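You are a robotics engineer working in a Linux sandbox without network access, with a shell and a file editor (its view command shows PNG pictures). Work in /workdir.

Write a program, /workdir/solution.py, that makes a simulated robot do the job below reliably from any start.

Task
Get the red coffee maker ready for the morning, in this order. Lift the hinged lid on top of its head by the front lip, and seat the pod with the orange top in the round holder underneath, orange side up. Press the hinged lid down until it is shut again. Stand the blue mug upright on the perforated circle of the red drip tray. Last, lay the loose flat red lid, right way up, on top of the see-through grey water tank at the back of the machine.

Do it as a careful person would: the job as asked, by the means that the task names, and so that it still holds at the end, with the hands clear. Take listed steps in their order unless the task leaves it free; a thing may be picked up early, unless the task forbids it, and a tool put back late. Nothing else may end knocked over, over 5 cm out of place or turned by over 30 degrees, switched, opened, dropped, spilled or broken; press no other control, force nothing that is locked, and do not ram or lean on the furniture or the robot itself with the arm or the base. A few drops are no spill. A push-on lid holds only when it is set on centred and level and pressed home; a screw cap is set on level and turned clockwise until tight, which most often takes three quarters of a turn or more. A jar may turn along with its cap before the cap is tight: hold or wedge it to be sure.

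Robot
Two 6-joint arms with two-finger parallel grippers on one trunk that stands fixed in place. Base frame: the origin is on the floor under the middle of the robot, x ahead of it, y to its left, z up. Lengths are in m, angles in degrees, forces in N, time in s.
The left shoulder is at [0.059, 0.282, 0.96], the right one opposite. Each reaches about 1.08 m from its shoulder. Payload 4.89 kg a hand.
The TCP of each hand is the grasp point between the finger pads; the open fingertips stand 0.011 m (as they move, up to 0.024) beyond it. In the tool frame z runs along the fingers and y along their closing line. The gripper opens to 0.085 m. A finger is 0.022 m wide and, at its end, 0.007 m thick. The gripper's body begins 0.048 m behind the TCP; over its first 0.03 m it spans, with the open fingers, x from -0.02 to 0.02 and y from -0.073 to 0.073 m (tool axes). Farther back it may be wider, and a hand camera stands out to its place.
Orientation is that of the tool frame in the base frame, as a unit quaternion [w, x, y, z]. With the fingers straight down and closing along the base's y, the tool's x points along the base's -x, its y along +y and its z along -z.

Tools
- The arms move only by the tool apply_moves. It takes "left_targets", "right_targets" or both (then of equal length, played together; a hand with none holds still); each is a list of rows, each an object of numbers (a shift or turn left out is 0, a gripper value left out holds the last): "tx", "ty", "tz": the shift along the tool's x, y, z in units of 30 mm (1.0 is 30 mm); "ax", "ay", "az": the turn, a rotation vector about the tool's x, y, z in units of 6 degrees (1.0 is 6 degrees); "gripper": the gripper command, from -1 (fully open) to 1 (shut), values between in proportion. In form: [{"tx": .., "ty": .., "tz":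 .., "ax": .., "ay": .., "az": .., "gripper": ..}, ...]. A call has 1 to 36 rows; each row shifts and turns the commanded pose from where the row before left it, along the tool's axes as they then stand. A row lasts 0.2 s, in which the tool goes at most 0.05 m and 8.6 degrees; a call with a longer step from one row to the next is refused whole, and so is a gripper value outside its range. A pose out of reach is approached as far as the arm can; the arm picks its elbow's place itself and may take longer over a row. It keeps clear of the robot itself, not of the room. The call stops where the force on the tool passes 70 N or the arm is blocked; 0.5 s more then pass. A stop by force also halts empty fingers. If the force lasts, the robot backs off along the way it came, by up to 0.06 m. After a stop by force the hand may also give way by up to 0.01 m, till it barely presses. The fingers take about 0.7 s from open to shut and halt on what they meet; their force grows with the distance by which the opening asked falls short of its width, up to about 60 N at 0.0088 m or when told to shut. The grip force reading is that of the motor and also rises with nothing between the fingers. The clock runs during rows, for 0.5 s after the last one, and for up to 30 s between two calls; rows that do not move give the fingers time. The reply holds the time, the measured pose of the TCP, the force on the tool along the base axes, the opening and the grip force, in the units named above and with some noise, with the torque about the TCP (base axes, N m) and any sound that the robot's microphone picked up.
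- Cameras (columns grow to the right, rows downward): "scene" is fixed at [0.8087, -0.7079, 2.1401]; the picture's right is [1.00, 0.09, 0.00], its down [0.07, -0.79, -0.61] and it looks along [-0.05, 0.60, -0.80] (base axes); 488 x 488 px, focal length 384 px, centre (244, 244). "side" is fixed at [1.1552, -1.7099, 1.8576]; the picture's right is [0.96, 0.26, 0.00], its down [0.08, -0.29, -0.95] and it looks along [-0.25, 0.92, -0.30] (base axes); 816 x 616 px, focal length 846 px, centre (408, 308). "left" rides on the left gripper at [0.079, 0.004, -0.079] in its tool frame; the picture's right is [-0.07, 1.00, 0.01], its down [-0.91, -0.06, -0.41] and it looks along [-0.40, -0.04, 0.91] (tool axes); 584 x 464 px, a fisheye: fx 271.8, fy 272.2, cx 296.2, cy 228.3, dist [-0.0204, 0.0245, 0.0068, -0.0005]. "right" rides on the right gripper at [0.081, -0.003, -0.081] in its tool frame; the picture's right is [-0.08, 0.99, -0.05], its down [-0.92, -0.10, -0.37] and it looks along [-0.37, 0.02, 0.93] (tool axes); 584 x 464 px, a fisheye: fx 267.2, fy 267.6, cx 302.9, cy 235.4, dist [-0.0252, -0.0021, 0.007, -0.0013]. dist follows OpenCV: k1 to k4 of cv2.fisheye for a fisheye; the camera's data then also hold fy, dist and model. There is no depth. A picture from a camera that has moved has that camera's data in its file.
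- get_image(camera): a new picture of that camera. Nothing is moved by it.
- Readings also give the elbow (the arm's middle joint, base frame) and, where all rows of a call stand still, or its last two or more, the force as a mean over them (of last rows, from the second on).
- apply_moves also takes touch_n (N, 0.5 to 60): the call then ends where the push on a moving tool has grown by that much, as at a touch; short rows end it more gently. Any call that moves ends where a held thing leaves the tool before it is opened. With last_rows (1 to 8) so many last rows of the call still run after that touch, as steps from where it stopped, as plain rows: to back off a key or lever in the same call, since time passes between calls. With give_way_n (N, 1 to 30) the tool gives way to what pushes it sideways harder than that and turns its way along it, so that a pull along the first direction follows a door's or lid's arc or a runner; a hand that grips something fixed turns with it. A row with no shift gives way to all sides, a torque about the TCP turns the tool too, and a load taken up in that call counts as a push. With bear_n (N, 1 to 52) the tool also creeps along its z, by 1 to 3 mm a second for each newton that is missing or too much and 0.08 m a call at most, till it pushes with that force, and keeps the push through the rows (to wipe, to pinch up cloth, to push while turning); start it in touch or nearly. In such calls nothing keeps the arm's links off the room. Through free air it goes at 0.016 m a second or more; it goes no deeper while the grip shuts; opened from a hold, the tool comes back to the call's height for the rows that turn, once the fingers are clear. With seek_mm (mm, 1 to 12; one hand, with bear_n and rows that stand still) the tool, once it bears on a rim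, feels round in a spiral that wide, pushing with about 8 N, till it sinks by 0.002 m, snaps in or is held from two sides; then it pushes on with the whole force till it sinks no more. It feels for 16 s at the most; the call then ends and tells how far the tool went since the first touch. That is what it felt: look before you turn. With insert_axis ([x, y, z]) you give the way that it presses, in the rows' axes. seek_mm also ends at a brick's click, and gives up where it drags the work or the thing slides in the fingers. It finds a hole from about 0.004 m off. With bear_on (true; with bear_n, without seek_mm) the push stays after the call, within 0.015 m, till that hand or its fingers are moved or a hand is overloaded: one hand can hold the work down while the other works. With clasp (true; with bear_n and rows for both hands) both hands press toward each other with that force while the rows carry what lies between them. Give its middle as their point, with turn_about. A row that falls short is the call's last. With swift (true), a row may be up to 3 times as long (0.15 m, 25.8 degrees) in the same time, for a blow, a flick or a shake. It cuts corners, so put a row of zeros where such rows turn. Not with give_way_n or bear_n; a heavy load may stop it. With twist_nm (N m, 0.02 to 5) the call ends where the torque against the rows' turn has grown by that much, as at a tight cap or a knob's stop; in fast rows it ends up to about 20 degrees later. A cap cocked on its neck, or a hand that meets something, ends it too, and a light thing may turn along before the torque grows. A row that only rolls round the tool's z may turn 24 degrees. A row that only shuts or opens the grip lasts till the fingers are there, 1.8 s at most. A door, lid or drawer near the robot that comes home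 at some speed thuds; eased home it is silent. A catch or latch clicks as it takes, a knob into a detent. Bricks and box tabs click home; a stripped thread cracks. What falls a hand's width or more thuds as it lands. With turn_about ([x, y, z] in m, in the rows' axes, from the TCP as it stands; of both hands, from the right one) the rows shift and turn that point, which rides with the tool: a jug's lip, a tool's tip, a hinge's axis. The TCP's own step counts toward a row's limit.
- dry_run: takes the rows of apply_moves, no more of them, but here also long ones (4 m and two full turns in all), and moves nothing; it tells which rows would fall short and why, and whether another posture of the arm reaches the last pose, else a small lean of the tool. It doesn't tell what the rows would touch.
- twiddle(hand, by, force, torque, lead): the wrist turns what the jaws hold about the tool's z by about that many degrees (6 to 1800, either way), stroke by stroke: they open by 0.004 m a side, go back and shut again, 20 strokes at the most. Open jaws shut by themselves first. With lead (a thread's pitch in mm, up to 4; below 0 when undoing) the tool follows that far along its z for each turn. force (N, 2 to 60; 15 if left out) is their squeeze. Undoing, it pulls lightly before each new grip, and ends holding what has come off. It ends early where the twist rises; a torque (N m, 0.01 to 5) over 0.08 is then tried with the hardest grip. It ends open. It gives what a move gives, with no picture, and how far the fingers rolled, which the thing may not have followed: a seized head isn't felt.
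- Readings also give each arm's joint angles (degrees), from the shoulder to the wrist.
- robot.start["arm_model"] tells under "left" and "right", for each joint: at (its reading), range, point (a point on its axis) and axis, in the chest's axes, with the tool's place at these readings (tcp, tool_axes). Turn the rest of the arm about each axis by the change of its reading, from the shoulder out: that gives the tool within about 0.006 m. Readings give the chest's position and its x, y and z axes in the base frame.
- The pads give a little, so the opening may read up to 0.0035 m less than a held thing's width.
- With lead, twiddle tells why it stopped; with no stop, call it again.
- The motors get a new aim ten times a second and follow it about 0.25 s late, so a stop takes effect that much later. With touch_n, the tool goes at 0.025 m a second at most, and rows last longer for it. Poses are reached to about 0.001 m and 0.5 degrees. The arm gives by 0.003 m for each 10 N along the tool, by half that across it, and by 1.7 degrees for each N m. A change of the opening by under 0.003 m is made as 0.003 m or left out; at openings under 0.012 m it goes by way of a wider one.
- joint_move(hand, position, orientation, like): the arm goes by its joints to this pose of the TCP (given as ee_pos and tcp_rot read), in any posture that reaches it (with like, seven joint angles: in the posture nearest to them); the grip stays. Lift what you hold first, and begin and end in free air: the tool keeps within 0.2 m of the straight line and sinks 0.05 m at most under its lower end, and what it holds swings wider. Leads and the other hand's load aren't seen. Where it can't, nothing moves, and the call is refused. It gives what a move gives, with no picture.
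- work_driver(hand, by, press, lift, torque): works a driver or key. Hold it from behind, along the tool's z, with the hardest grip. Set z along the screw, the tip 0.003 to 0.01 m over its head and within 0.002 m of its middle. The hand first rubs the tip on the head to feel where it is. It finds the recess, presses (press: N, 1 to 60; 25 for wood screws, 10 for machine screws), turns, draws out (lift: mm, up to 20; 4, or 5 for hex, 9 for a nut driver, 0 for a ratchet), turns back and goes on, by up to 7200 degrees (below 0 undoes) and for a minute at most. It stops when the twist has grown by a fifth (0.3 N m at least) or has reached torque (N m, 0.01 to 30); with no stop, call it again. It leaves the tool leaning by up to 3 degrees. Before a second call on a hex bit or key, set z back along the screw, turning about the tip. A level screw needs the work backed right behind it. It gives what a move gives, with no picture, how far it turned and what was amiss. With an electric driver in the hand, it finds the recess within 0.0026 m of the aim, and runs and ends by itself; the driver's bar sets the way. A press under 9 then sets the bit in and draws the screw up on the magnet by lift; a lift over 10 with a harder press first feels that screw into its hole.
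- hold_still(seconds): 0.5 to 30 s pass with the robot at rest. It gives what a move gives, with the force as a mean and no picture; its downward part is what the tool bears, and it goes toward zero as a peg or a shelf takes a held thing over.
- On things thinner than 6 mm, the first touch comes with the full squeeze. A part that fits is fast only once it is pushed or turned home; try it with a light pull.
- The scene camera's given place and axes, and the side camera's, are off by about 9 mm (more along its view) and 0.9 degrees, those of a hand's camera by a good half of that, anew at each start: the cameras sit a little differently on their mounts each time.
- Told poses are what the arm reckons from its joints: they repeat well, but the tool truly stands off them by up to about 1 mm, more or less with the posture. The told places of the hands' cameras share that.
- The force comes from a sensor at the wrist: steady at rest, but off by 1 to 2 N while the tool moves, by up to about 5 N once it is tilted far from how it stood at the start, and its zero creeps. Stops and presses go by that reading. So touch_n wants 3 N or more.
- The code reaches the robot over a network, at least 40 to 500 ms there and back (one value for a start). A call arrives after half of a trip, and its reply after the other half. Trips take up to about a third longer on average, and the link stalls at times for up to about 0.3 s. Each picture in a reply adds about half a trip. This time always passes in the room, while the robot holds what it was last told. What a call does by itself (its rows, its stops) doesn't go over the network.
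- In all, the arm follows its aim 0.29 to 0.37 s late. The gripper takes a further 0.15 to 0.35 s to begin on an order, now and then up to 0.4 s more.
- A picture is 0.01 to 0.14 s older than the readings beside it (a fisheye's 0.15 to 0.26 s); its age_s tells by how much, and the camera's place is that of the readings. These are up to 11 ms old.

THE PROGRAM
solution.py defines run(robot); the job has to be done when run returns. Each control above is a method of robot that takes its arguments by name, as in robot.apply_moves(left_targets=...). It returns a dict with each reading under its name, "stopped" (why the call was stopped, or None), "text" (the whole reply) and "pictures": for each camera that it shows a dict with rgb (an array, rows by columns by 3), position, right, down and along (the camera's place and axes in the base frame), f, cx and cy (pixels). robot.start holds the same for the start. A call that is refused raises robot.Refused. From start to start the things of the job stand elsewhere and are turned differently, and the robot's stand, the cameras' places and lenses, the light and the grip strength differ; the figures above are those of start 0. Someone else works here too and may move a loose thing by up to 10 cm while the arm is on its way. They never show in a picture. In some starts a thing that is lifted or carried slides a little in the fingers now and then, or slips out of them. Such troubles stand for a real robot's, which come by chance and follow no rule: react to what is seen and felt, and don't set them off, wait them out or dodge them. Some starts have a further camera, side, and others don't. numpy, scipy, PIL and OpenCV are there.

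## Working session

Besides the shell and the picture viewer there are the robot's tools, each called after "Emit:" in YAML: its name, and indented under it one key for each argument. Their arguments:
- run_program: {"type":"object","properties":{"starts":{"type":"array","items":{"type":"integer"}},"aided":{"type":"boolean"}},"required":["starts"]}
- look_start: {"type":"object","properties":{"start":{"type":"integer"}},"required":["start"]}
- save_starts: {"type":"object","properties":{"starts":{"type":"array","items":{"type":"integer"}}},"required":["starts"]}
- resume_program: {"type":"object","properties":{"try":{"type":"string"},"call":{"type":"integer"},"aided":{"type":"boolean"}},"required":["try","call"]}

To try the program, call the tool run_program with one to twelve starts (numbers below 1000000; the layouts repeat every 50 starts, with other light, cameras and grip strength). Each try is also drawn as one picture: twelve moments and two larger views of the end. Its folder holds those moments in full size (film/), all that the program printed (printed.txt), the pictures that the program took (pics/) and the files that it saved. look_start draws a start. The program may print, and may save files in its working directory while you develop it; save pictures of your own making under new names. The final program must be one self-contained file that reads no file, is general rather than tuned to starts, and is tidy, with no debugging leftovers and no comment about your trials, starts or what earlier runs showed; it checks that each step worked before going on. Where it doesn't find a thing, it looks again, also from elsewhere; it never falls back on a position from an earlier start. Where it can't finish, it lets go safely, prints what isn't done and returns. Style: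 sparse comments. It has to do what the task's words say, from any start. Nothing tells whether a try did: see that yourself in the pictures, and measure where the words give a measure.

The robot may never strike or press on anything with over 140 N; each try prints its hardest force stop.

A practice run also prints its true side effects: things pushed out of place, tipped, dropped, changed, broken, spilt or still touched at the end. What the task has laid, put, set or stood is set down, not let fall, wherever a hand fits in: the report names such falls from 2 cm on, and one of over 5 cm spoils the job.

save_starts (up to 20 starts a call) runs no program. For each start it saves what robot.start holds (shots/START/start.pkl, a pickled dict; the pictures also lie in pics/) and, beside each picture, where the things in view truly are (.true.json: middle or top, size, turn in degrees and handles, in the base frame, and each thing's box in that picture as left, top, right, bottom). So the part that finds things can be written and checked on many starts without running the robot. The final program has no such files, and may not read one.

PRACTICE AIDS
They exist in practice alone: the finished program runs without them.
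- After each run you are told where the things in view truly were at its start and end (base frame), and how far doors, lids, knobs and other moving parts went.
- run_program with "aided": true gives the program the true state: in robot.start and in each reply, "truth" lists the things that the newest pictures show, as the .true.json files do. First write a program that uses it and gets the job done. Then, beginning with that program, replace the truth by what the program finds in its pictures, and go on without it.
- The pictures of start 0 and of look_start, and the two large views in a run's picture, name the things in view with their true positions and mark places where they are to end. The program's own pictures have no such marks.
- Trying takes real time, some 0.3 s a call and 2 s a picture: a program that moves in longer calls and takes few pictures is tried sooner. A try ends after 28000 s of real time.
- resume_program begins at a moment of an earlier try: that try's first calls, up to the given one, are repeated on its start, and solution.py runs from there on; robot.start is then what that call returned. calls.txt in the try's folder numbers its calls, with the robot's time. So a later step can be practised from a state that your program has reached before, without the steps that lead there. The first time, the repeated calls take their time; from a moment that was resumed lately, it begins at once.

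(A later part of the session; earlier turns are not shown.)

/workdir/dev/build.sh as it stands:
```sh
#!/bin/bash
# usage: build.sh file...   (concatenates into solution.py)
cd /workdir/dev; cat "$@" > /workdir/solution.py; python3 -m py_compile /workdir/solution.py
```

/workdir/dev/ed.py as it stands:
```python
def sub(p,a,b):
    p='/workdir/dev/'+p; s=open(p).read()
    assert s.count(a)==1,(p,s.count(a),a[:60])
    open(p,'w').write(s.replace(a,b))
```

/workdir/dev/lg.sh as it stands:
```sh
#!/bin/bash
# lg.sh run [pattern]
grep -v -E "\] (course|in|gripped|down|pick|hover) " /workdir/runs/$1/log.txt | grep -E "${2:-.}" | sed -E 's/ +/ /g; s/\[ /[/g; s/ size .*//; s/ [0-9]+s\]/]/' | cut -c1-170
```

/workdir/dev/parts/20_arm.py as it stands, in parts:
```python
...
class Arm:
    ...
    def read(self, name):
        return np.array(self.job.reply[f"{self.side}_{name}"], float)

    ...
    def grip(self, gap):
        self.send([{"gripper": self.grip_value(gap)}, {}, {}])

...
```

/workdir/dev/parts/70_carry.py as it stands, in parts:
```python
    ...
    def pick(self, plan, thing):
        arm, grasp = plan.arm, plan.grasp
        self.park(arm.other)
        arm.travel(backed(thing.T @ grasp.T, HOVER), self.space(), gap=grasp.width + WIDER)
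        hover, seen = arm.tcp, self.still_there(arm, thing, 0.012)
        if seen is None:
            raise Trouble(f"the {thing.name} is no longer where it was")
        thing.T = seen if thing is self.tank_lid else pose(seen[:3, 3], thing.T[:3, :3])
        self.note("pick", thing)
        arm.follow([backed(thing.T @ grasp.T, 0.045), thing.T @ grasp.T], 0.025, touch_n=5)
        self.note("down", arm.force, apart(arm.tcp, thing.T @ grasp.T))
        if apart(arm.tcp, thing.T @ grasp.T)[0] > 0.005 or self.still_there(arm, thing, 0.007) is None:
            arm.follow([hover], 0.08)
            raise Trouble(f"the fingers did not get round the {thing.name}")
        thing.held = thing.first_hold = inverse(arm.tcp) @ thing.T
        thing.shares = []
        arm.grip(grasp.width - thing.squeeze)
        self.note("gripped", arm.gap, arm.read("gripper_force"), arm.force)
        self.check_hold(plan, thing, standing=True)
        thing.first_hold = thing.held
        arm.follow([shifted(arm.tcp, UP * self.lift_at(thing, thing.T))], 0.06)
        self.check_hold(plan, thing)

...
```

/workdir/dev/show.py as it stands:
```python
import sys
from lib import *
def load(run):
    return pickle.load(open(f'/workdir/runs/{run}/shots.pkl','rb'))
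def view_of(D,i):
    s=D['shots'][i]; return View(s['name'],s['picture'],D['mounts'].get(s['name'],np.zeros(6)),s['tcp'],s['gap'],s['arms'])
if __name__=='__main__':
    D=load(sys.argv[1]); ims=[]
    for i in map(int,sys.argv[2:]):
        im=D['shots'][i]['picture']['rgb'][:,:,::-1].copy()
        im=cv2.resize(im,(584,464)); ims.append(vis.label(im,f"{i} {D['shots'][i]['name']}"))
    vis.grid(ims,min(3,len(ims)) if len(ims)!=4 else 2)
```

```bash
cd /workdir/dev; for f in ../runs/03[1-8]_start*/log.txt; do awk '/plan pod/{p=1;w=$NF} /plan (mug|tank)/{p=0} p&&/gripped/{printf "%s/%s/%s ", w, $5, $6}' $f; done; echo; ./build.sh parts/*.py x_dbg.py
```

```text
0.0475/0.048/19.1 0.044/0.0476/28.6 0.044/0.0499/18.4 0.044/0.0472/28.0 0.044/0.0503/19.0 0.0397/0.0415/53.6 0.0456/0.0449/14.2 0.0456/0.0439/17.4 0.0456/0.0439/17.8 0.0456/0.0451/20.4 0.0456/0.0451/20.2 0.0496/0.0491/19.8 0.0496/0.0491/20.4 0.0496/0.0491/23.2 0.0496/0.0496/22.4 0.0496/0.0487/16.9 0.0496/0.0487/23.1 0.0496/0.0487/19.1 0.0506/0.0495/17.8 0.0503/0.0495/17.0 0.0495/0.0496/17.6 0.0454/0.0449/20.3 0.0487/0.0468/19.9 0.0503/0.0502/19.6 0.0488/0.0476/21.8 0.0446/0.0432/18.2 0.0502/0.0499/21.7 0.0499/0.0497/19.8 0.0501/0.0488/23.9 0.0498/0.0492/16.4 0.0497/0.049/19.7 0.0507/0.0493/17.5 0.049/0.0484/13.7 0.049/0.0484/12.9 0.0501/0.0499/21.5 0.0455/0.0449/19.6 0.0496/0.0491/22.7 0.0446/0.0432/17.4 0.0507/0.0496/18.1 0.0507/0.0499/18.4 0.0457/0.044/22.7 0.0442/0.0424/21.0 0.0498/0.0484/18.1 0.0449/0.0444/27.3 0.0504/0.0496/18.0 0.0502/0.0501/18.6 0.0489/0.0484/18.4 0.0487/0.0447/0.0 0.0487/0.048/16.7 0.0484/0.0477/17.6 0.0446/0.0445/17.4 0.0446/0.0445/19.9 0.0446/0.0428/19.2 0.0446/0.0445/18.0 0.0454/0.0445/17.9 0.0504/0.0493/14.0 0.0445/0.0433/14.0 0.0501/0.0464/0.1 0.0501/0.0492/19.9 0.0445/0.0445/20.9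 0.045/0.0448/5.7 0.0392/0.0425/21.8 0.045/0.0439/5.4 0.045/0.0436/3.7 0.0485/0.0476/17.3 0.0498/0.0481/17.9 0.0503/0.0501/18.1 
```

Emit:
run_program:
  starts: [103,108,102,28,111,112]
  aided: true

```text
start 103: the program ran to its end; ended at 367 s after 188 calls; force stops 0; side effects: none; picture: runs/042_start103/film.png
truly, at the start (base frame, m): coffee maker lid middle [0.865, 0.152, 1.221], turned to -0.0 degrees (shut 0.0, open 80.0); mild coffee pod middle [0.772, -0.064, 0.944], turned -103.0 degrees; pod holder top [0.857, 0.138, 1.162], turned -31.0 degrees; mug middle [0.606, -0.477, 0.97], turned 37.0 degrees; drip tray top [0.843, 0.116, 0.957], turned -28.0 degrees; water tank lid middle [0.864, -0.128, 0.933], turned 71.0 degrees; coffee maker water tank middle [0.96, 0.27, 1.075], turned 149.0 degrees
truly, at the end (base frame, m): coffee maker lid middle [0.865, 0.152, 1.221], turned to 0.3 degrees (shut 0.0, open 80.0); mild coffee pod middle [0.855, 0.138, 1.183], turned -90.0 degrees; pod holder top [0.857, 0.138, 1.162], turned -31.0 degrees; mug middle [0.838, 0.101, 1.006], turned -106.0 degrees; drip tray top [0.843, 0.116, 0.957], turned -28.0 degrees; water tank lid middle [0.962, 0.27, 1.18], turned 149.0 degrees; coffee maker water tank middle [0.96, 0.27, 1.075], turned 149.0 degrees
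truly, parts that move: coffee maker lid turns from 0 (shut) to 80 (open) degrees: -0 at the start, -0 to 75.8 on the way, 0.3 at the end; eight ounce brew button slides from 0 (shut) to 2 (open) mm: -0 at the start, -0 to -0 on the way, -0 at the end; six ounce brew button slides from 0 (shut) to 2 (open) mm: -0 at the start, -0 to -0 on the way, -0 at the end; coffee maker power button slides from 0 (shut) to 2 (open) mm: -0 at the start, -0 to -0 on the way, -0 at the end; tap lever turns from 0 (shut) to 55 (open) degrees: 0 at the start, 0 to 0 on the way, 0 at the end; tap spout turns from 0 (shut) to -60 (open) degrees: 0 at the start, 0 to 0 on the way, 0 at the end; drying rack link turns from 0 (shut) to 85 (open) degrees: -0 at the start, -0 to -0 on the way, -0 at the end; drying rack link turns from 0 (shut) to 85 (open) degrees: 0 at the start, 0 to 0 on the way, 0 at the end
The coffee maker is ready.

start 108: the program ran to its end; ended at 393 s after 225 calls; force stops 0; side effects: none; picture: runs/042_start108/film.png
truly, at the start (base frame, m): coffee maker lid middle [0.847, 0.264, 1.208], turned to -0.0 degrees (shut 0.0, open 80.0); mild coffee pod middle [0.688, 0.067, 0.933], turned -76.0 degrees; pod holder top [0.841, 0.249, 1.149], turned -24.0 degrees; mug middle [0.812, -0.363, 0.959], turned -97.0 degrees; drip tray top [0.819, 0.225, 0.946], turned -11.0 degrees; water tank lid middle [0.866, -0.034, 0.922], turned 52.0 degrees; coffee maker water tank middle [0.926, 0.392, 1.063], turned 156.0 degrees
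truly, at the end (base frame, m): coffee maker lid middle [0.848, 0.264, 1.208], turned to 0.3 degrees (shut 0.0, open 80.0); mild coffee pod middle [0.843, 0.249, 1.17], turned -86.0 degrees; pod holder top [0.841, 0.249, 1.149], turned -24.0 degrees; mug middle [0.821, 0.21, 0.994], turned -87.0 degrees; drip tray top [0.819, 0.225, 0.946], turned -11.0 degrees; water tank lid middle [0.927, 0.392, 1.167], turned 157.0 degrees; coffee maker water tank middle [0.926, 0.392, 1.063], turned 156.0 degrees
truly, parts that move: coffee maker lid turns from 0 (shut) to 80 (open) degrees: -0 at the start, -0 to 76.9 on the way, 0.3 at the end; eight ounce brew button slides from 0 (shut) to 2 (open) mm: -0 at the start, -0 to -0 on the way, -0 at the end; six ounce brew button slides from 0 (shut) to 2 (open) mm: -0 at the start, -0 to -0 on the way, -0 at the end; coffee maker power button slides from 0 (shut) to 2 (open) mm: -0 at the start, -0 to -0 on the way, -0 at the end; tap spout turns from 0 (shut) to -60 (open) degrees: 0 at the start, 0 to 0 on the way, 0 at the end; tap lever turns from 0 (shut) to 55 (open) degrees: 0 at the start, 0 to 0 on the way, 0 at the end; drying rack link turns from 0 (shut) to 85 (open) degrees: -0 at the start, -0 to -0 on the way, -0 at the end; drying rack link turns from 0 (shut) to 85 (open) degrees: -0 at the start, -0 to -0 on the way, -0 at the end
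The coffee maker is ready.

start 102: the program ran to its end; ended at 334 s after 154 calls; force stops 0; side effects: none; picture: runs/042_start102/film.png
truly, at the start (base frame, m): coffee maker lid middle [0.813, 0.371, 1.11], turned to -0.0 degrees (shut 0.0, open 80.0); mild coffee pod middle [0.715, 0.12, 0.838], turned -123.0 degrees; mug middle [0.778, -0.161, 0.86], turned -70.0 degrees; drip tray top [0.797, 0.34, 0.848], turned -31.0 degrees; water tank lid middle [0.853, 0.061, 0.828], turned 180.0 degrees; coffee maker water tank middle [0.878, 0.504, 0.967], turned 161.0 degrees
truly, at the end (base frame, m): coffee maker lid middle [0.813, 0.37, 1.11], turned to 0.2 degrees (shut 0.0, open 80.0); mild coffee pod middle [0.809, 0.354, 1.073], turned -123.0 degrees; pod holder top [0.808, 0.355, 1.052], turned -18.0 degrees; mug middle [0.798, 0.325, 0.891], turned -94.0 degrees; drip tray top [0.797, 0.34, 0.848], turned -31.0 degrees; water tank lid middle [0.878, 0.503, 1.07], turned 161.0 degrees; coffee maker water tank middle [0.878, 0.504, 0.967], turned 162.0 degrees
truly, parts that move: coffee maker lid turns from 0 (shut) to 80 (open) degrees: -0 at the start, -0 to 76.9 on the way, 0.2 at the end; eight ounce brew button slides from 0 (shut) to 2 (open) mm: -0 at the start, -0 to -0 on the way, -0 at the end; six ounce brew button slides from 0 (shut) to 2 (open) mm: -0 at the start, -0 to -0 on the way, -0 at the end; coffee maker power button slides from 0 (shut) to 2 (open) mm: -0 at the start, -0 to -0 on the way, -0 at the end; tap spout turns from 0 (shut) to -60 (open) degrees: 0 at the start, 0 to 0 on the way, 0 at the end; tap lever turns from 0 (shut) to 55 (open) degrees: 0 at the start, 0 to 0 on the way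, 0 at the end; drying rack link turns from 0 (shut) to 85 (open) degrees: -0 at the start, -0 to -0 on the way, -0 at the end; drying rack link turns from 0 (shut) to 85 (open) degrees: -0 at the start, -0 to -0 on the way, -0 at the end
The coffee maker is ready.

start 28: the program ran to its end; ended at 477 s after 249 calls; force stops 0; side effects: none; picture: runs/042_start28/film.png
truly, at the start (base frame, m): coffee maker lid middle [0.825, 0.203, 1.275], turned to -0.0 degrees (shut 0.0, open 80.0); mild coffee pod middle [0.633, -0.149, 0.972], turned 34.0 degrees; pod holder top [0.816, 0.187, 1.211], turned -29.0 degrees; mug middle [0.672, -0.467, 0.998], turned -44.0 degrees; drip tray top [0.806, 0.164, 0.984], turned -42.0 degrees; water tank lid middle [0.845, -0.228, 0.96], turned 7.0 degrees; coffee maker water tank middle [0.923, 0.336, 1.116], turned 151.0 degrees; pod coffee maker middle [0.877, 0.252, 1.1], turned -29.0 degrees; eight ounce brew button middle [0.906, 0.187, 1.114], slid to -0.0 (shut 0.0, open 0.002); coffee maker drip tray middle [0.82, 0.148, 0.966], turned -42.0 degrees; six ounce brew button middle [0.906, 0.187, 1.08], slid to -0.0 (shut 0.0, open 0.002); coffee maker power button middle [0.906, 0.187, 1.042], slid to -0.0 (shut 0.0, open 0.002)
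truly, at the end (base frame, m): coffee maker lid middle [0.822, 0.201, 1.276], turned to 0.3 degrees (shut 0.0, open 80.0); mild coffee pod middle [0.812, 0.186, 1.234], turned 82.0 degrees; pod holder top [0.813, 0.185, 1.211], turned -30.0 degrees; mug middle [0.819, 0.157, 1.034], turned -38.0 degrees; drip tray top [0.806, 0.164, 0.984], turned -42.0 degrees; water tank lid middle [0.923, 0.335, 1.231], turned 151.0 degrees; coffee maker water tank middle [0.922, 0.333, 1.116], turned 150.0 degrees
truly, parts that move: coffee maker lid turns from 0 (shut) to 80 (open) degrees: -0 at the start, -0 to 76.5 on the way, 0.3 at the end; eight ounce brew button slides from 0 (shut) to 2 (open) mm: -0 at the start, -0 to -0 on the way, -0 at the end; six ounce brew button slides from 0 (shut) to 2 (open) mm: -0 at the start, -0 to -0 on the way, -0 at the end; coffee maker power button slides from 0 (shut) to 2 (open) mm: -0 at the start, -0 to -0 on the way, -0 at the end; tap spout turns from 0 (shut) to -60 (open) degrees: 0 at the start, 0 to 0 on the way, 0 at the end; tap lever turns from 0 (shut) to 55 (open) degrees: 0 at the start, 0 to 0 on the way, 0 at the end
The coffee maker is ready.

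start 111: the program ran to its end; ended at 355 s after 184 calls; force stops 0; side effects: none; picture: runs/042_start111/film.png
truly, at the start (base frame, m): coffee maker lid middle [0.817, 0.363, 1.203], turned to -0.0 degrees (shut 0.0, open 80.0); mild coffee pod middle [0.746, 0.02, 0.926], turned -104.0 degrees; mug middle [0.704, -0.249, 0.952], turned -166.0 degrees; drip tray top [0.81, 0.323, 0.939], turned -36.0 degrees; water tank lid middle [0.867, 0.012, 0.916], turned -5.0 degrees; coffee maker water tank middle [0.886, 0.498, 1.058], turned 161.0 degrees
truly, at the end (base frame, m): coffee maker lid middle [0.817, 0.363, 1.203], turned to 0.2 degrees (shut 0.0, open 80.0); mild coffee pod middle [0.812, 0.347, 1.165], turned -82.0 degrees; pod holder top [0.811, 0.348, 1.144], turned -19.0 degrees; mug middle [0.806, 0.307, 0.987], turned -103.0 degrees; drip tray top [0.81, 0.323, 0.939], turned -36.0 degrees; water tank lid middle [0.885, 0.497, 1.162], turned -19.0 degrees; coffee maker water tank middle [0.886, 0.498, 1.058], turned 161.0 degrees
truly, parts that move: coffee maker lid turns from 0 (shut) to 80 (open) degrees: -0 at the start, -0 to 76.2 on the way, 0.2 at the end; eight ounce brew button slides from 0 (shut) to 2 (open) mm: -0 at the start, -0 to -0 on the way, -0 at the end; six ounce brew button slides from 0 (shut) to 2 (open) mm: -0 at the start, -0 to -0 on the way, -0 at the end; coffee maker power button slides from 0 (shut) to 2 (open) mm: -0 at the start, -0 to -0 on the way, -0 at the end; tap lever turns from 0 (shut) to 55 (open) degrees: 0 at the start, 0 to 0 on the way, 0 at the end; tap spout turns from 0 (shut) to -60 (open) degrees: 0 at the start, 0 to 0 on the way, 0 at the end; drying rack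 link turns from 0 (shut) to 85 (open) degrees: -0 at the start, -0 to -0 on the way, -0 at the end; drying rack link turns from 0 (shut) to 85 (open) degrees: -0 at the start, -0 to -0 on the way, -0 at the end
The coffee maker is ready.

start 112: the program ran to its end; ended at 522 s after 238 calls; force stops 0; side effects: none; picture: runs/042_start112/film.png
truly, at the start (base frame, m): coffee maker lid middle [0.755, -0.405, 1.331], turned to -0.0 degrees (shut 0.0, open 80.0); mild coffee pod middle [0.517, -0.451, 1.037], turned -134.0 degrees; mug middle [0.272, -0.825, 1.068], turned 33.0 degrees; drip tray top [0.707, -0.416, 1.053], turned -58.0 degrees; water tank lid middle [0.537, -0.64, 1.026], turned 110.0 degrees; coffee maker water tank middle [0.911, -0.365, 1.177], turned 112.0 degrees; mug middle [0.382, -0.921, 1.064], turned 107.0 degrees; decaf coffee pod middle [0.227, -1.049, 1.043], turned -11.0 degrees; pod tray middle [0.245, -1.072, 1.025], turned -51.0 degrees; dark coffee pod middle [0.189, -1.092, 1.043], turned -43.0 degrees; decaf coffee pod middle [0.264, -1.095, 1.043], turned 109.0 degrees; dark coffee pod middle [0.232, -1.132, 1.043], turned 77.0 degrees
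truly, at the end (base frame, m): coffee maker lid middle [0.755, -0.405, 1.331], turned to 0.2 degrees (shut 0.0, open 80.0); mild coffee pod middle [0.74, -0.41, 1.291], turned -156.0 degrees; mug middle [0.692, -0.406, 1.107], turned 146.0 degrees; drip tray top [0.707, -0.416, 1.053], turned -58.0 degrees; water tank lid middle [0.91, -0.366, 1.288], turned 112.0 degrees; coffee maker water tank middle [0.911, -0.365, 1.177], turned 112.0 degrees
truly, parts that move: coffee maker lid turns from 0 (shut) to 80 (open) degrees: -0 at the start, -0 to 76.7 on the way, 0.2 at the end; eight ounce brew button slides from 0 (shut) to 2 (open) mm: -0 at the start, -0 to -0 on the way, -0 at the end; tap spout turns from 0 (shut) to -60 (open) degrees: 0 at the start, 0 to 0 on the way, 0 at the end; six ounce brew button slides from 0 (shut) to 2 (open) mm: -0 at the start, -0 to -0 on the way, -0 at the end; tap lever turns from 0 (shut) to 55 (open) degrees: 0 at the start, 0 to 0 on the way, 0 at the end; coffee maker power button slides from 0 (shut) to 2 (open) mm: -0 at the start, -0 to -0 on the way, -0 at the end; drying rack link turns from 0 (shut) to 85 (open) degrees: -0 at the start, -0 to -0 on the way, -0 at the end; drying rack link turns from 0 (shut) to 85 (open) degrees: 0 at the start, 0 to 0 on the way, 0 at the end
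The coffee maker is ready.
```

```bash
cd /workdir/dev; python3 brief.py 042; grep -h -E "\] (in|twisted|swept) " ../runs/042_start*/log.txt | grep -B1 -A1 twisted | grep -v '^--' | cut -c1-100 | paste - - - | sed -E 's/ +/ /g';  for f in ../runs/042_start*/log.txt; do awk '/plan pod/{p=1;w=$NF} /plan (mug|tank)/{p=0} p&&/gripped/{printf "%s/%s/%s ", w, $5, $6}' $f; done
```

```text
28: S0.66[0. -1.7 1.] |pod 2.8 L 35.0 I0.89[-4.6 -1.6 -0.3] 1.2/0 P29.1 |mug 5.4 R 49.0 [121 p44] carry stopped TOUCH I0.61[-1.9 4.6 3.9] 0.4/0 |lid 0.8 R via 0.0 [143 p53] STOP the held thing left the tool slid30 [147 p54] TROUBLE the tank lid is not in the hand |lid 0.6 R via 0.0 |lid 1.5 L 37.0 slid6 [188 p72] PUT DOWN |lid 1.9 L 37.0 slid3 slid6 I0.90[0.4 -0.1 1.7] 0.9/0 [249 p87] FINAL lid 0.3 mug 6.0/0 tank 2.2/0 yaw -0.1
102: S0.67[-0.2 -0.3 -0.8] |pod 1.8 L 15.0 I0.81[0.3 -2.5 -0.3] 1.7/0 P3.1 |mug 1.5 R 55.0 slid4 I0.59[0.7 1.2 3.5] 0.2/0 |lid 1.8 L 12.0 slid4 slid8 I0.88[0.7 0.2 0.7] 0.2/0 [154 p61] FINAL lid 0.2 mug 3.7/0 tank 1.0/0 yaw 0.5
103: S0.62[-0.5 -0.6 -0.9] |pod 3.2 L 45.0 I0.92[-1.4 1. -0.8] 3.4/0 P29.9 |mug 2.8 R 45.0 I0.78[-0.1 -0.1 3.9] 0.1/0 |lid 0.8 R via 12.0 |lid 1.4 L 37.0 [147 p54] TROUBLE the tank lid is no longer where it was |lid 1.5 L 37.0 I0.88[1.7 1.4 1.6] 0.3/0 [188 p71] FINAL lid 0.3 mug 2.3/0 tank 2.0/0 yaw -0.1
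108: S0.60[0.3 -0.3 -0.3] |pod 2.4 L 25.0 I0.93[-0.2 -0.3 -0.] 1.0/0 P17. |mug 1.1 R 55.0 [98 p37] STOP the held thing left the tool slid31 [102 p38] TROUBLE the mug is not in the hand |mug 1.0 R 55.0 slid7 I0.60[-0.3 1.8 2.7] 0.2/0 |lid 1.0 R via 12.0 [146 p59] STOP the held thing left the tool slid21 [150 p60] TROUBLE the tank lid is not in the hand |lid 0.9 R via 12.0 [162 p66] STOP the held thing left the tool slid22 [166 p67] TROUBLE the tank lid is not in the hand |lid 0.2 R via 0.0 |lid 1.3 L 33.0 I0.89[0.9 -0. 1.8] 0.2/0 [225 p91] FINAL lid 0.3 mug 3.6/0 tank 1.0/0 yaw 0.4
111: S0.66[0.1 -1.4 0.8] |pod 2.1 L 25.0 I0.96[0.8 -0.3 -1.] 1.4/0 P19.5 |mug 1.6 R via 20.0 |mug 0.9 R 55.0 I0.68[0.2 -0.1 1.8] 0.1/0 |lid 2.9 L 24.0 I0.82[0.4 -0.5 0.7] 0.6/0 [184 p72] FINAL lid 0.2 mug 2.0/0 tank 1.4/0 yaw 0.1
112: S0.78[-0.2 0.9 1.1] |pod 2.4 R 25.0 I0.86[-4.3 0.1 0.6] 0.3/0 P7.8 |mug 5.1 R 45.0 [92 p34] TROUBLE the mug is no longer where it was |mug 3.6 R 45.0 slid3 I0.56[-2.1 -0.4 1.7] 1.3/0 |lid 4.6 R 37.0 slid4 [145 p60] PUT DOWN |lid 5.9 R 37.0 [170 p70] STOP the held thing left the tool slid114 [174 p71] TROUBLE the tank lid is not in the hand |lid 1.1 R via 24.0 |lid 4.7 R 37.0 I0.76[-0.7 -0.8 0.8] 0.5/0 [238 p98] FINAL lid 0.2 mug 1.5/0 tank 1.4/0 yaw 0.0
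[17 p7 53s] in [ 0.5 2.3 -2.1] [0.0007 0.3747]	[18 p7 59s] twisted [-1.5 1.4 -1.2]	[19 p7 64s] swept [ 0.8 0.8 -2.9] [0.0005 0.6378]
[17 p7 46s] in [-4.2 -3.5 2. ] [0.0009 0.2222]	[18 p7 51s] twisted [-6.5 -2.3 3.5]	[19 p7 56s] swept [-3.3 -2.9 -0.4] [0.0007 0.3415]
[17 p7 43s] in [-2.5 1.9 9.6] [0.0008 0.2785]	[18 p7 48s] twisted [-4.2 1.4 13.5]	[19 p7 53s] swept [-0.1 0.7 5.3] [0.0018 0.4727]
[17 p7 48s] in [-1.2 7.7 4.9] [0.0005 0.5901]	[18 p7 53s] twisted [-2.4 5.4 8. ]	[19 p7 58s] swept [0.9 5.1 2. ] [0.0007 0.5161]
[19 p7 63s] in [-0.6 -0.8 2.4] [0.0007 0.4499]	[20 p7 68s] twisted [-1. 0.3 5.8]	[21 p7 73s] swept [-0.7 -0.8 -0.6] [0.0014 0.4252]
[17 p7 48s] in [-4. -1.1 -2. ] [0.0002 0.5475]	[18 p7 53s] twisted [-3.8 -4. -2.8]	[19 p7 59s] swept [-2.1 -1. -4.8] [0.0002 0.4116]
0.0446/0.0441/15.1 0.0454/0.0452/18.6 0.0451/0.0448/5.3 0.0455/0.0452/16.5 0.0483/0.048/17.2 0.0498/0.0497/18.2 
```

```bash
cd /workdir/dev; cat > e1.py <<'E'
from ed import sub
sub('parts/70_carry.py','''        arm.grip(grasp.width - thing.squeeze)
''','''        arm.grip(grasp.width - thing.squeeze)
        if arm.read("gripper_force") < 10:
            arm.grip(grasp.width - thing.squeeze - 0.003)
''')
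E
python3 e1.py; ./lg.sh 042_start28 | sed -n 1,45p; python3 show.py 042_start28 42 43 44 45
```

```text
[14 p7] survey fit 0.66/821 angle 0.3 /-0.0 err [0. -1.7 1. ] yaw -0.3 z0 2.1 circle [-0.9 -1.2 1.1]
[18 p7] twisted [-3.8 -4. -2.8]
[19 p7] swept [-2.1 -1. -4.8] [0.0002 0.4116]
[23 p9] recheck fit 0.65/249 angle 43.5 /43.0 err [0.5 -1.4 1. ] yaw 0.3
[31 p11] recheck fit 0.63/273 angle 77.3 /76.5 err [0.4 -0.3 1. ] yaw 0.4
[35 p13] located fit 1.00/41 pod err [0.2 0.1 1.5] yaw 0.0 lean 0.0/0
[35 p13] plan pod 2.8 left False 35.0 0.0498
[42 p16] hold fit 0.59/34 [-0.2 -0. -0.8 0. 0. 0. ] 0.0497 pod err [-2.9 0.7 1. ] yaw 0.0 lean 0.0/0
[44 p17] hold fit 0.66/39 [-0. -0. -0.5 1.2 1.1 -0. ] 0.0497 pod err [-3. 1.1 0.5] yaw 0.0 lean 1.7/0
[46 p18] hold fit 0.88/52 [-0. 0. -0.2 0.1 0.3 -0. ] 0.0497 pod err [-3.3 -0.2 1. ] yaw 0.0 lean 0.5/1
[48 p19] hold fit 0.75/45 [-0. 0.2 -0.6 0.2 0.1 -0.1] 0.0497 pod err [-2.2 -1.4 0.1] yaw 0.0 lean 0.2/0
[50 p20] hold fit 0.86/50 [0. 0.1 -0.4 0.1 0. -0. ] 0.0497 pod err [-2.6 -1.3 0.8] yaw 0.0 lean 0.5/1
[52 p21] hold fit 0.88/51 [-0. 0.1 -0.3 0.4 0.3 -0. ] 0.0497 pod err [-2.1 -1.3 1. ] yaw 0.0 lean 0.5/0
[54 p22] hold fit 0.86/51 [-0. 0.1 -0.5 -0.1 0.3 -0. ] 0.0497 pod err [-2.5 -1.6 1.1] yaw 0.0 lean 0.7/1
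[57 p23] hold fit 0.88/52 [-0. 0.1 -0.8 0.2 0.2 -0. ] 0.0497 pod err [-1.9 -0.8 1. ] yaw 0.0 lean 0.4/1
[57 p23] recheck failed fit 0.30/57 angle 77.3 /76.5 err [0.4 -0.3 1. ] yaw 0.4
[60 p23] lowered TOUCH [-1.3 -0.3 -0.3] [0.5 0.1 10.4] pod err [-2.7 -0.8 0.3] yaw 0.0 lean 0.2/0
[65 p25] inspect fit 0.89/95 [-4.6 -1.6 -0.3] pod err [-2.6 -0.9 0.5] yaw 0.0 lean 1.2/0
[83 p25] SOUND heard: click
[83 p25] pressed [-1.8 -3.9 29.1] [0.1 -2.1 -26. ] [-2.7 -2.9 -10.9]
[84 p25] eased [-4. -0.1 -2.2]
[88 p27] recheck fit 0.67/214 angle 0.4 /0.1 err [0.1 -1.2 1. ] yaw 0.3
[93 p30] tray fit 0.82/216 [-0.3 0.3 -0.7]
[102 p35] located fit 0.59/195 mug err [2.1 0.3 1.3] yaw 2.8 lean 0.0/0
[102 p35] plan mug 5.4 right False 49.0 0.011
[108 p38] hold fit 0.63/138 [-1.8 -2.5 0.8 -0. -0.1 -0.7] 0.0101 mug err [2.9 0. 2.3] yaw 5.2 lean 0.1/0
[110 p39] hold fit 0.71/151 [-0.5 1. 0.6 -1. -2. -3. ] 0.0095 mug err [1. -0.7 4. ] yaw 2.2 lean 2.3/1
[112 p40] hold fit 0.78/168 [-1.1 0.8 1. -0.6 -2.4 -3.1] 0.0095 mug err [0.4 -1. 3.5] yaw 2.3 lean 2.1/0
[114 p41] hold fit 0.75/161 [-0.6 0.1 0.8 -0.1 -1.4 -2.2] 0.0095 mug err [1.5 -0.6 2.9] yaw 3.2 lean 0.1/1
[116 p42] hold fit 0.73/156 [-0.7 1.4 0.5 -1.3 -2.9 -4.5] 0.0095 mug err [-0.5 -1.5 4.6] yaw 0.3 lean 2.8/0
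[118 p43] hold fit 0.72/155 [-0.5 1.2 0.8 -0.9 -2.4 -4.6] 0.0095 mug err [-0.8 -1.3 4.6] yaw 1.1 lean 0.2/2
[121 p44] hold fit 0.79/170 [-0.9 1.5 0.3 -0.7 -1.7 -3.5] 0.0095 mug err [-0.4 -1.1 4.1] yaw 1.4 lean 0.9/2
[121 p44] carry stopped TOUCH
[123 p45] hold fit 0.78/169 [-0.8 1.3 0.7 -0.6 -2.1 -3.9] 0.0095 mug err [-0.6 -1.3 3.7] yaw 1.6 lean 0.9/1
[126 p45] lowered TOUCH [-1.6 0. -3.5] [0.3 -0. 9. ] mug err [-0. -1. 3.7] yaw 1.8 lean 0.4/2
[131 p47] inspect fit 0.61/263 [-1.9 4.6 3.9] mug err [1. -0.8 3.4] yaw 3.7 lean 0.4/0
[134 p49] located fit 1.00/111 tank lid err [0.6 0. 1.3] yaw 0.3 lean 0.0/0
[134 p49] plan tank lid 0.8 right True 0.0 0.0081
[140 p52] hold fit 0.99/157 [0.2 -0.2 1.1 -0. 0.2 -0.1] 0.0084 tank lid err [-0.8 -0.1 3.1] yaw 0.5 lean 0.1/0
[142 p53] hold fit 0.98/158 [-0.1 0. 0.1 0.1 0.1 -0. ] 0.0084 tank lid err [0.3 -0.1 2.9] yaw 0.4 lean 0.3/0
[143 p53] STOP stopped in row 9 (right hand): the held thing left the tool; the commanded pose is now the measured one
[145 p54] hold fit 0.16/21 [0.3 -0.4 -1.1 -2.4 -18.1 2.5] 0.0 SLID 29.8 tank lid err [-12.5 18.7 -3.3] yaw 14.8 lean 18.2/0
[147 p54] TROUBLE the tank lid is not in the hand
[150 p56] located fit 0.83/87 tank lid err [0.2 0.4 1.3] yaw -0.4 lean 0.0/0
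[150 p56] plan tank lid 0.6 right True 0.0 0.0081
```

View /workdir/dev/m1.png

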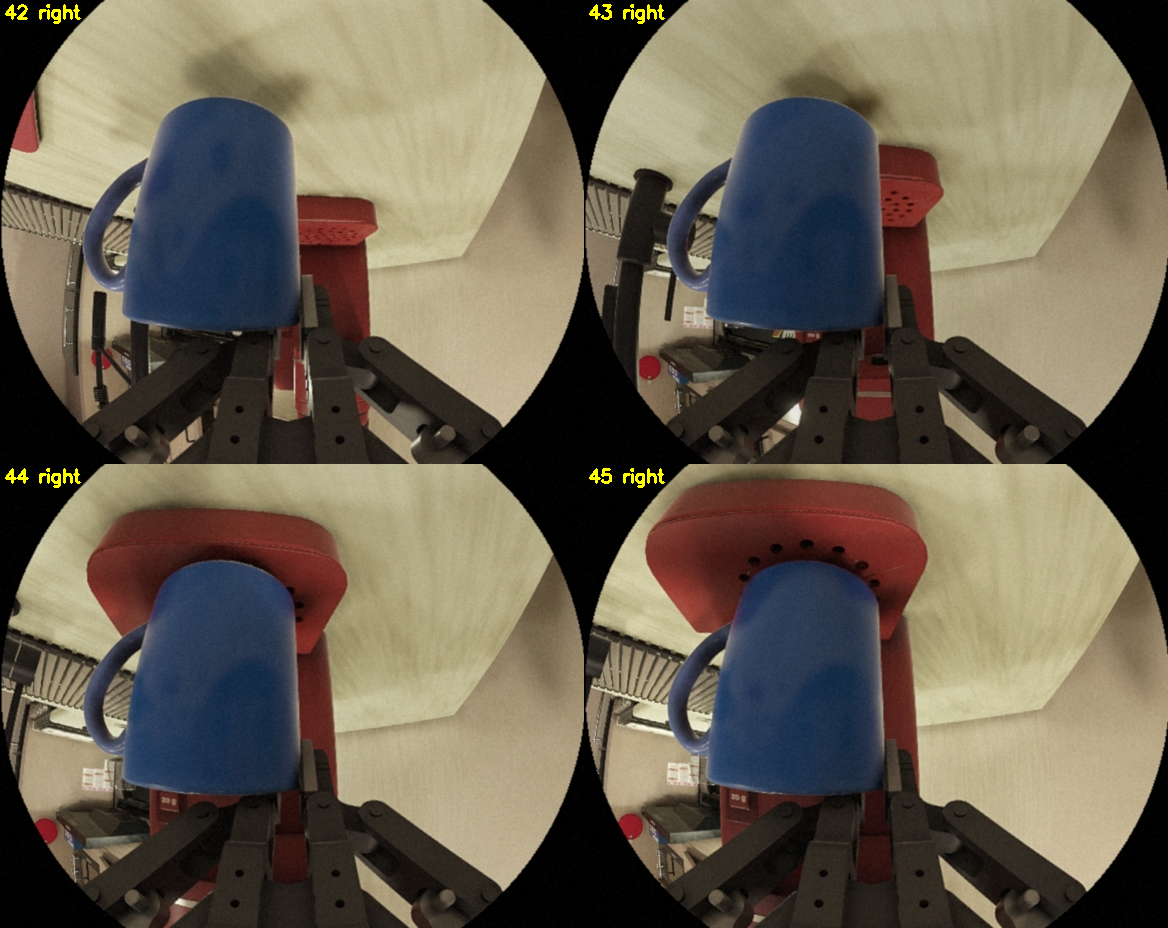

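```bash
cd /workdir/dev; ./build.sh parts/*.py x_dbg.py
```

```text
(no output)
```

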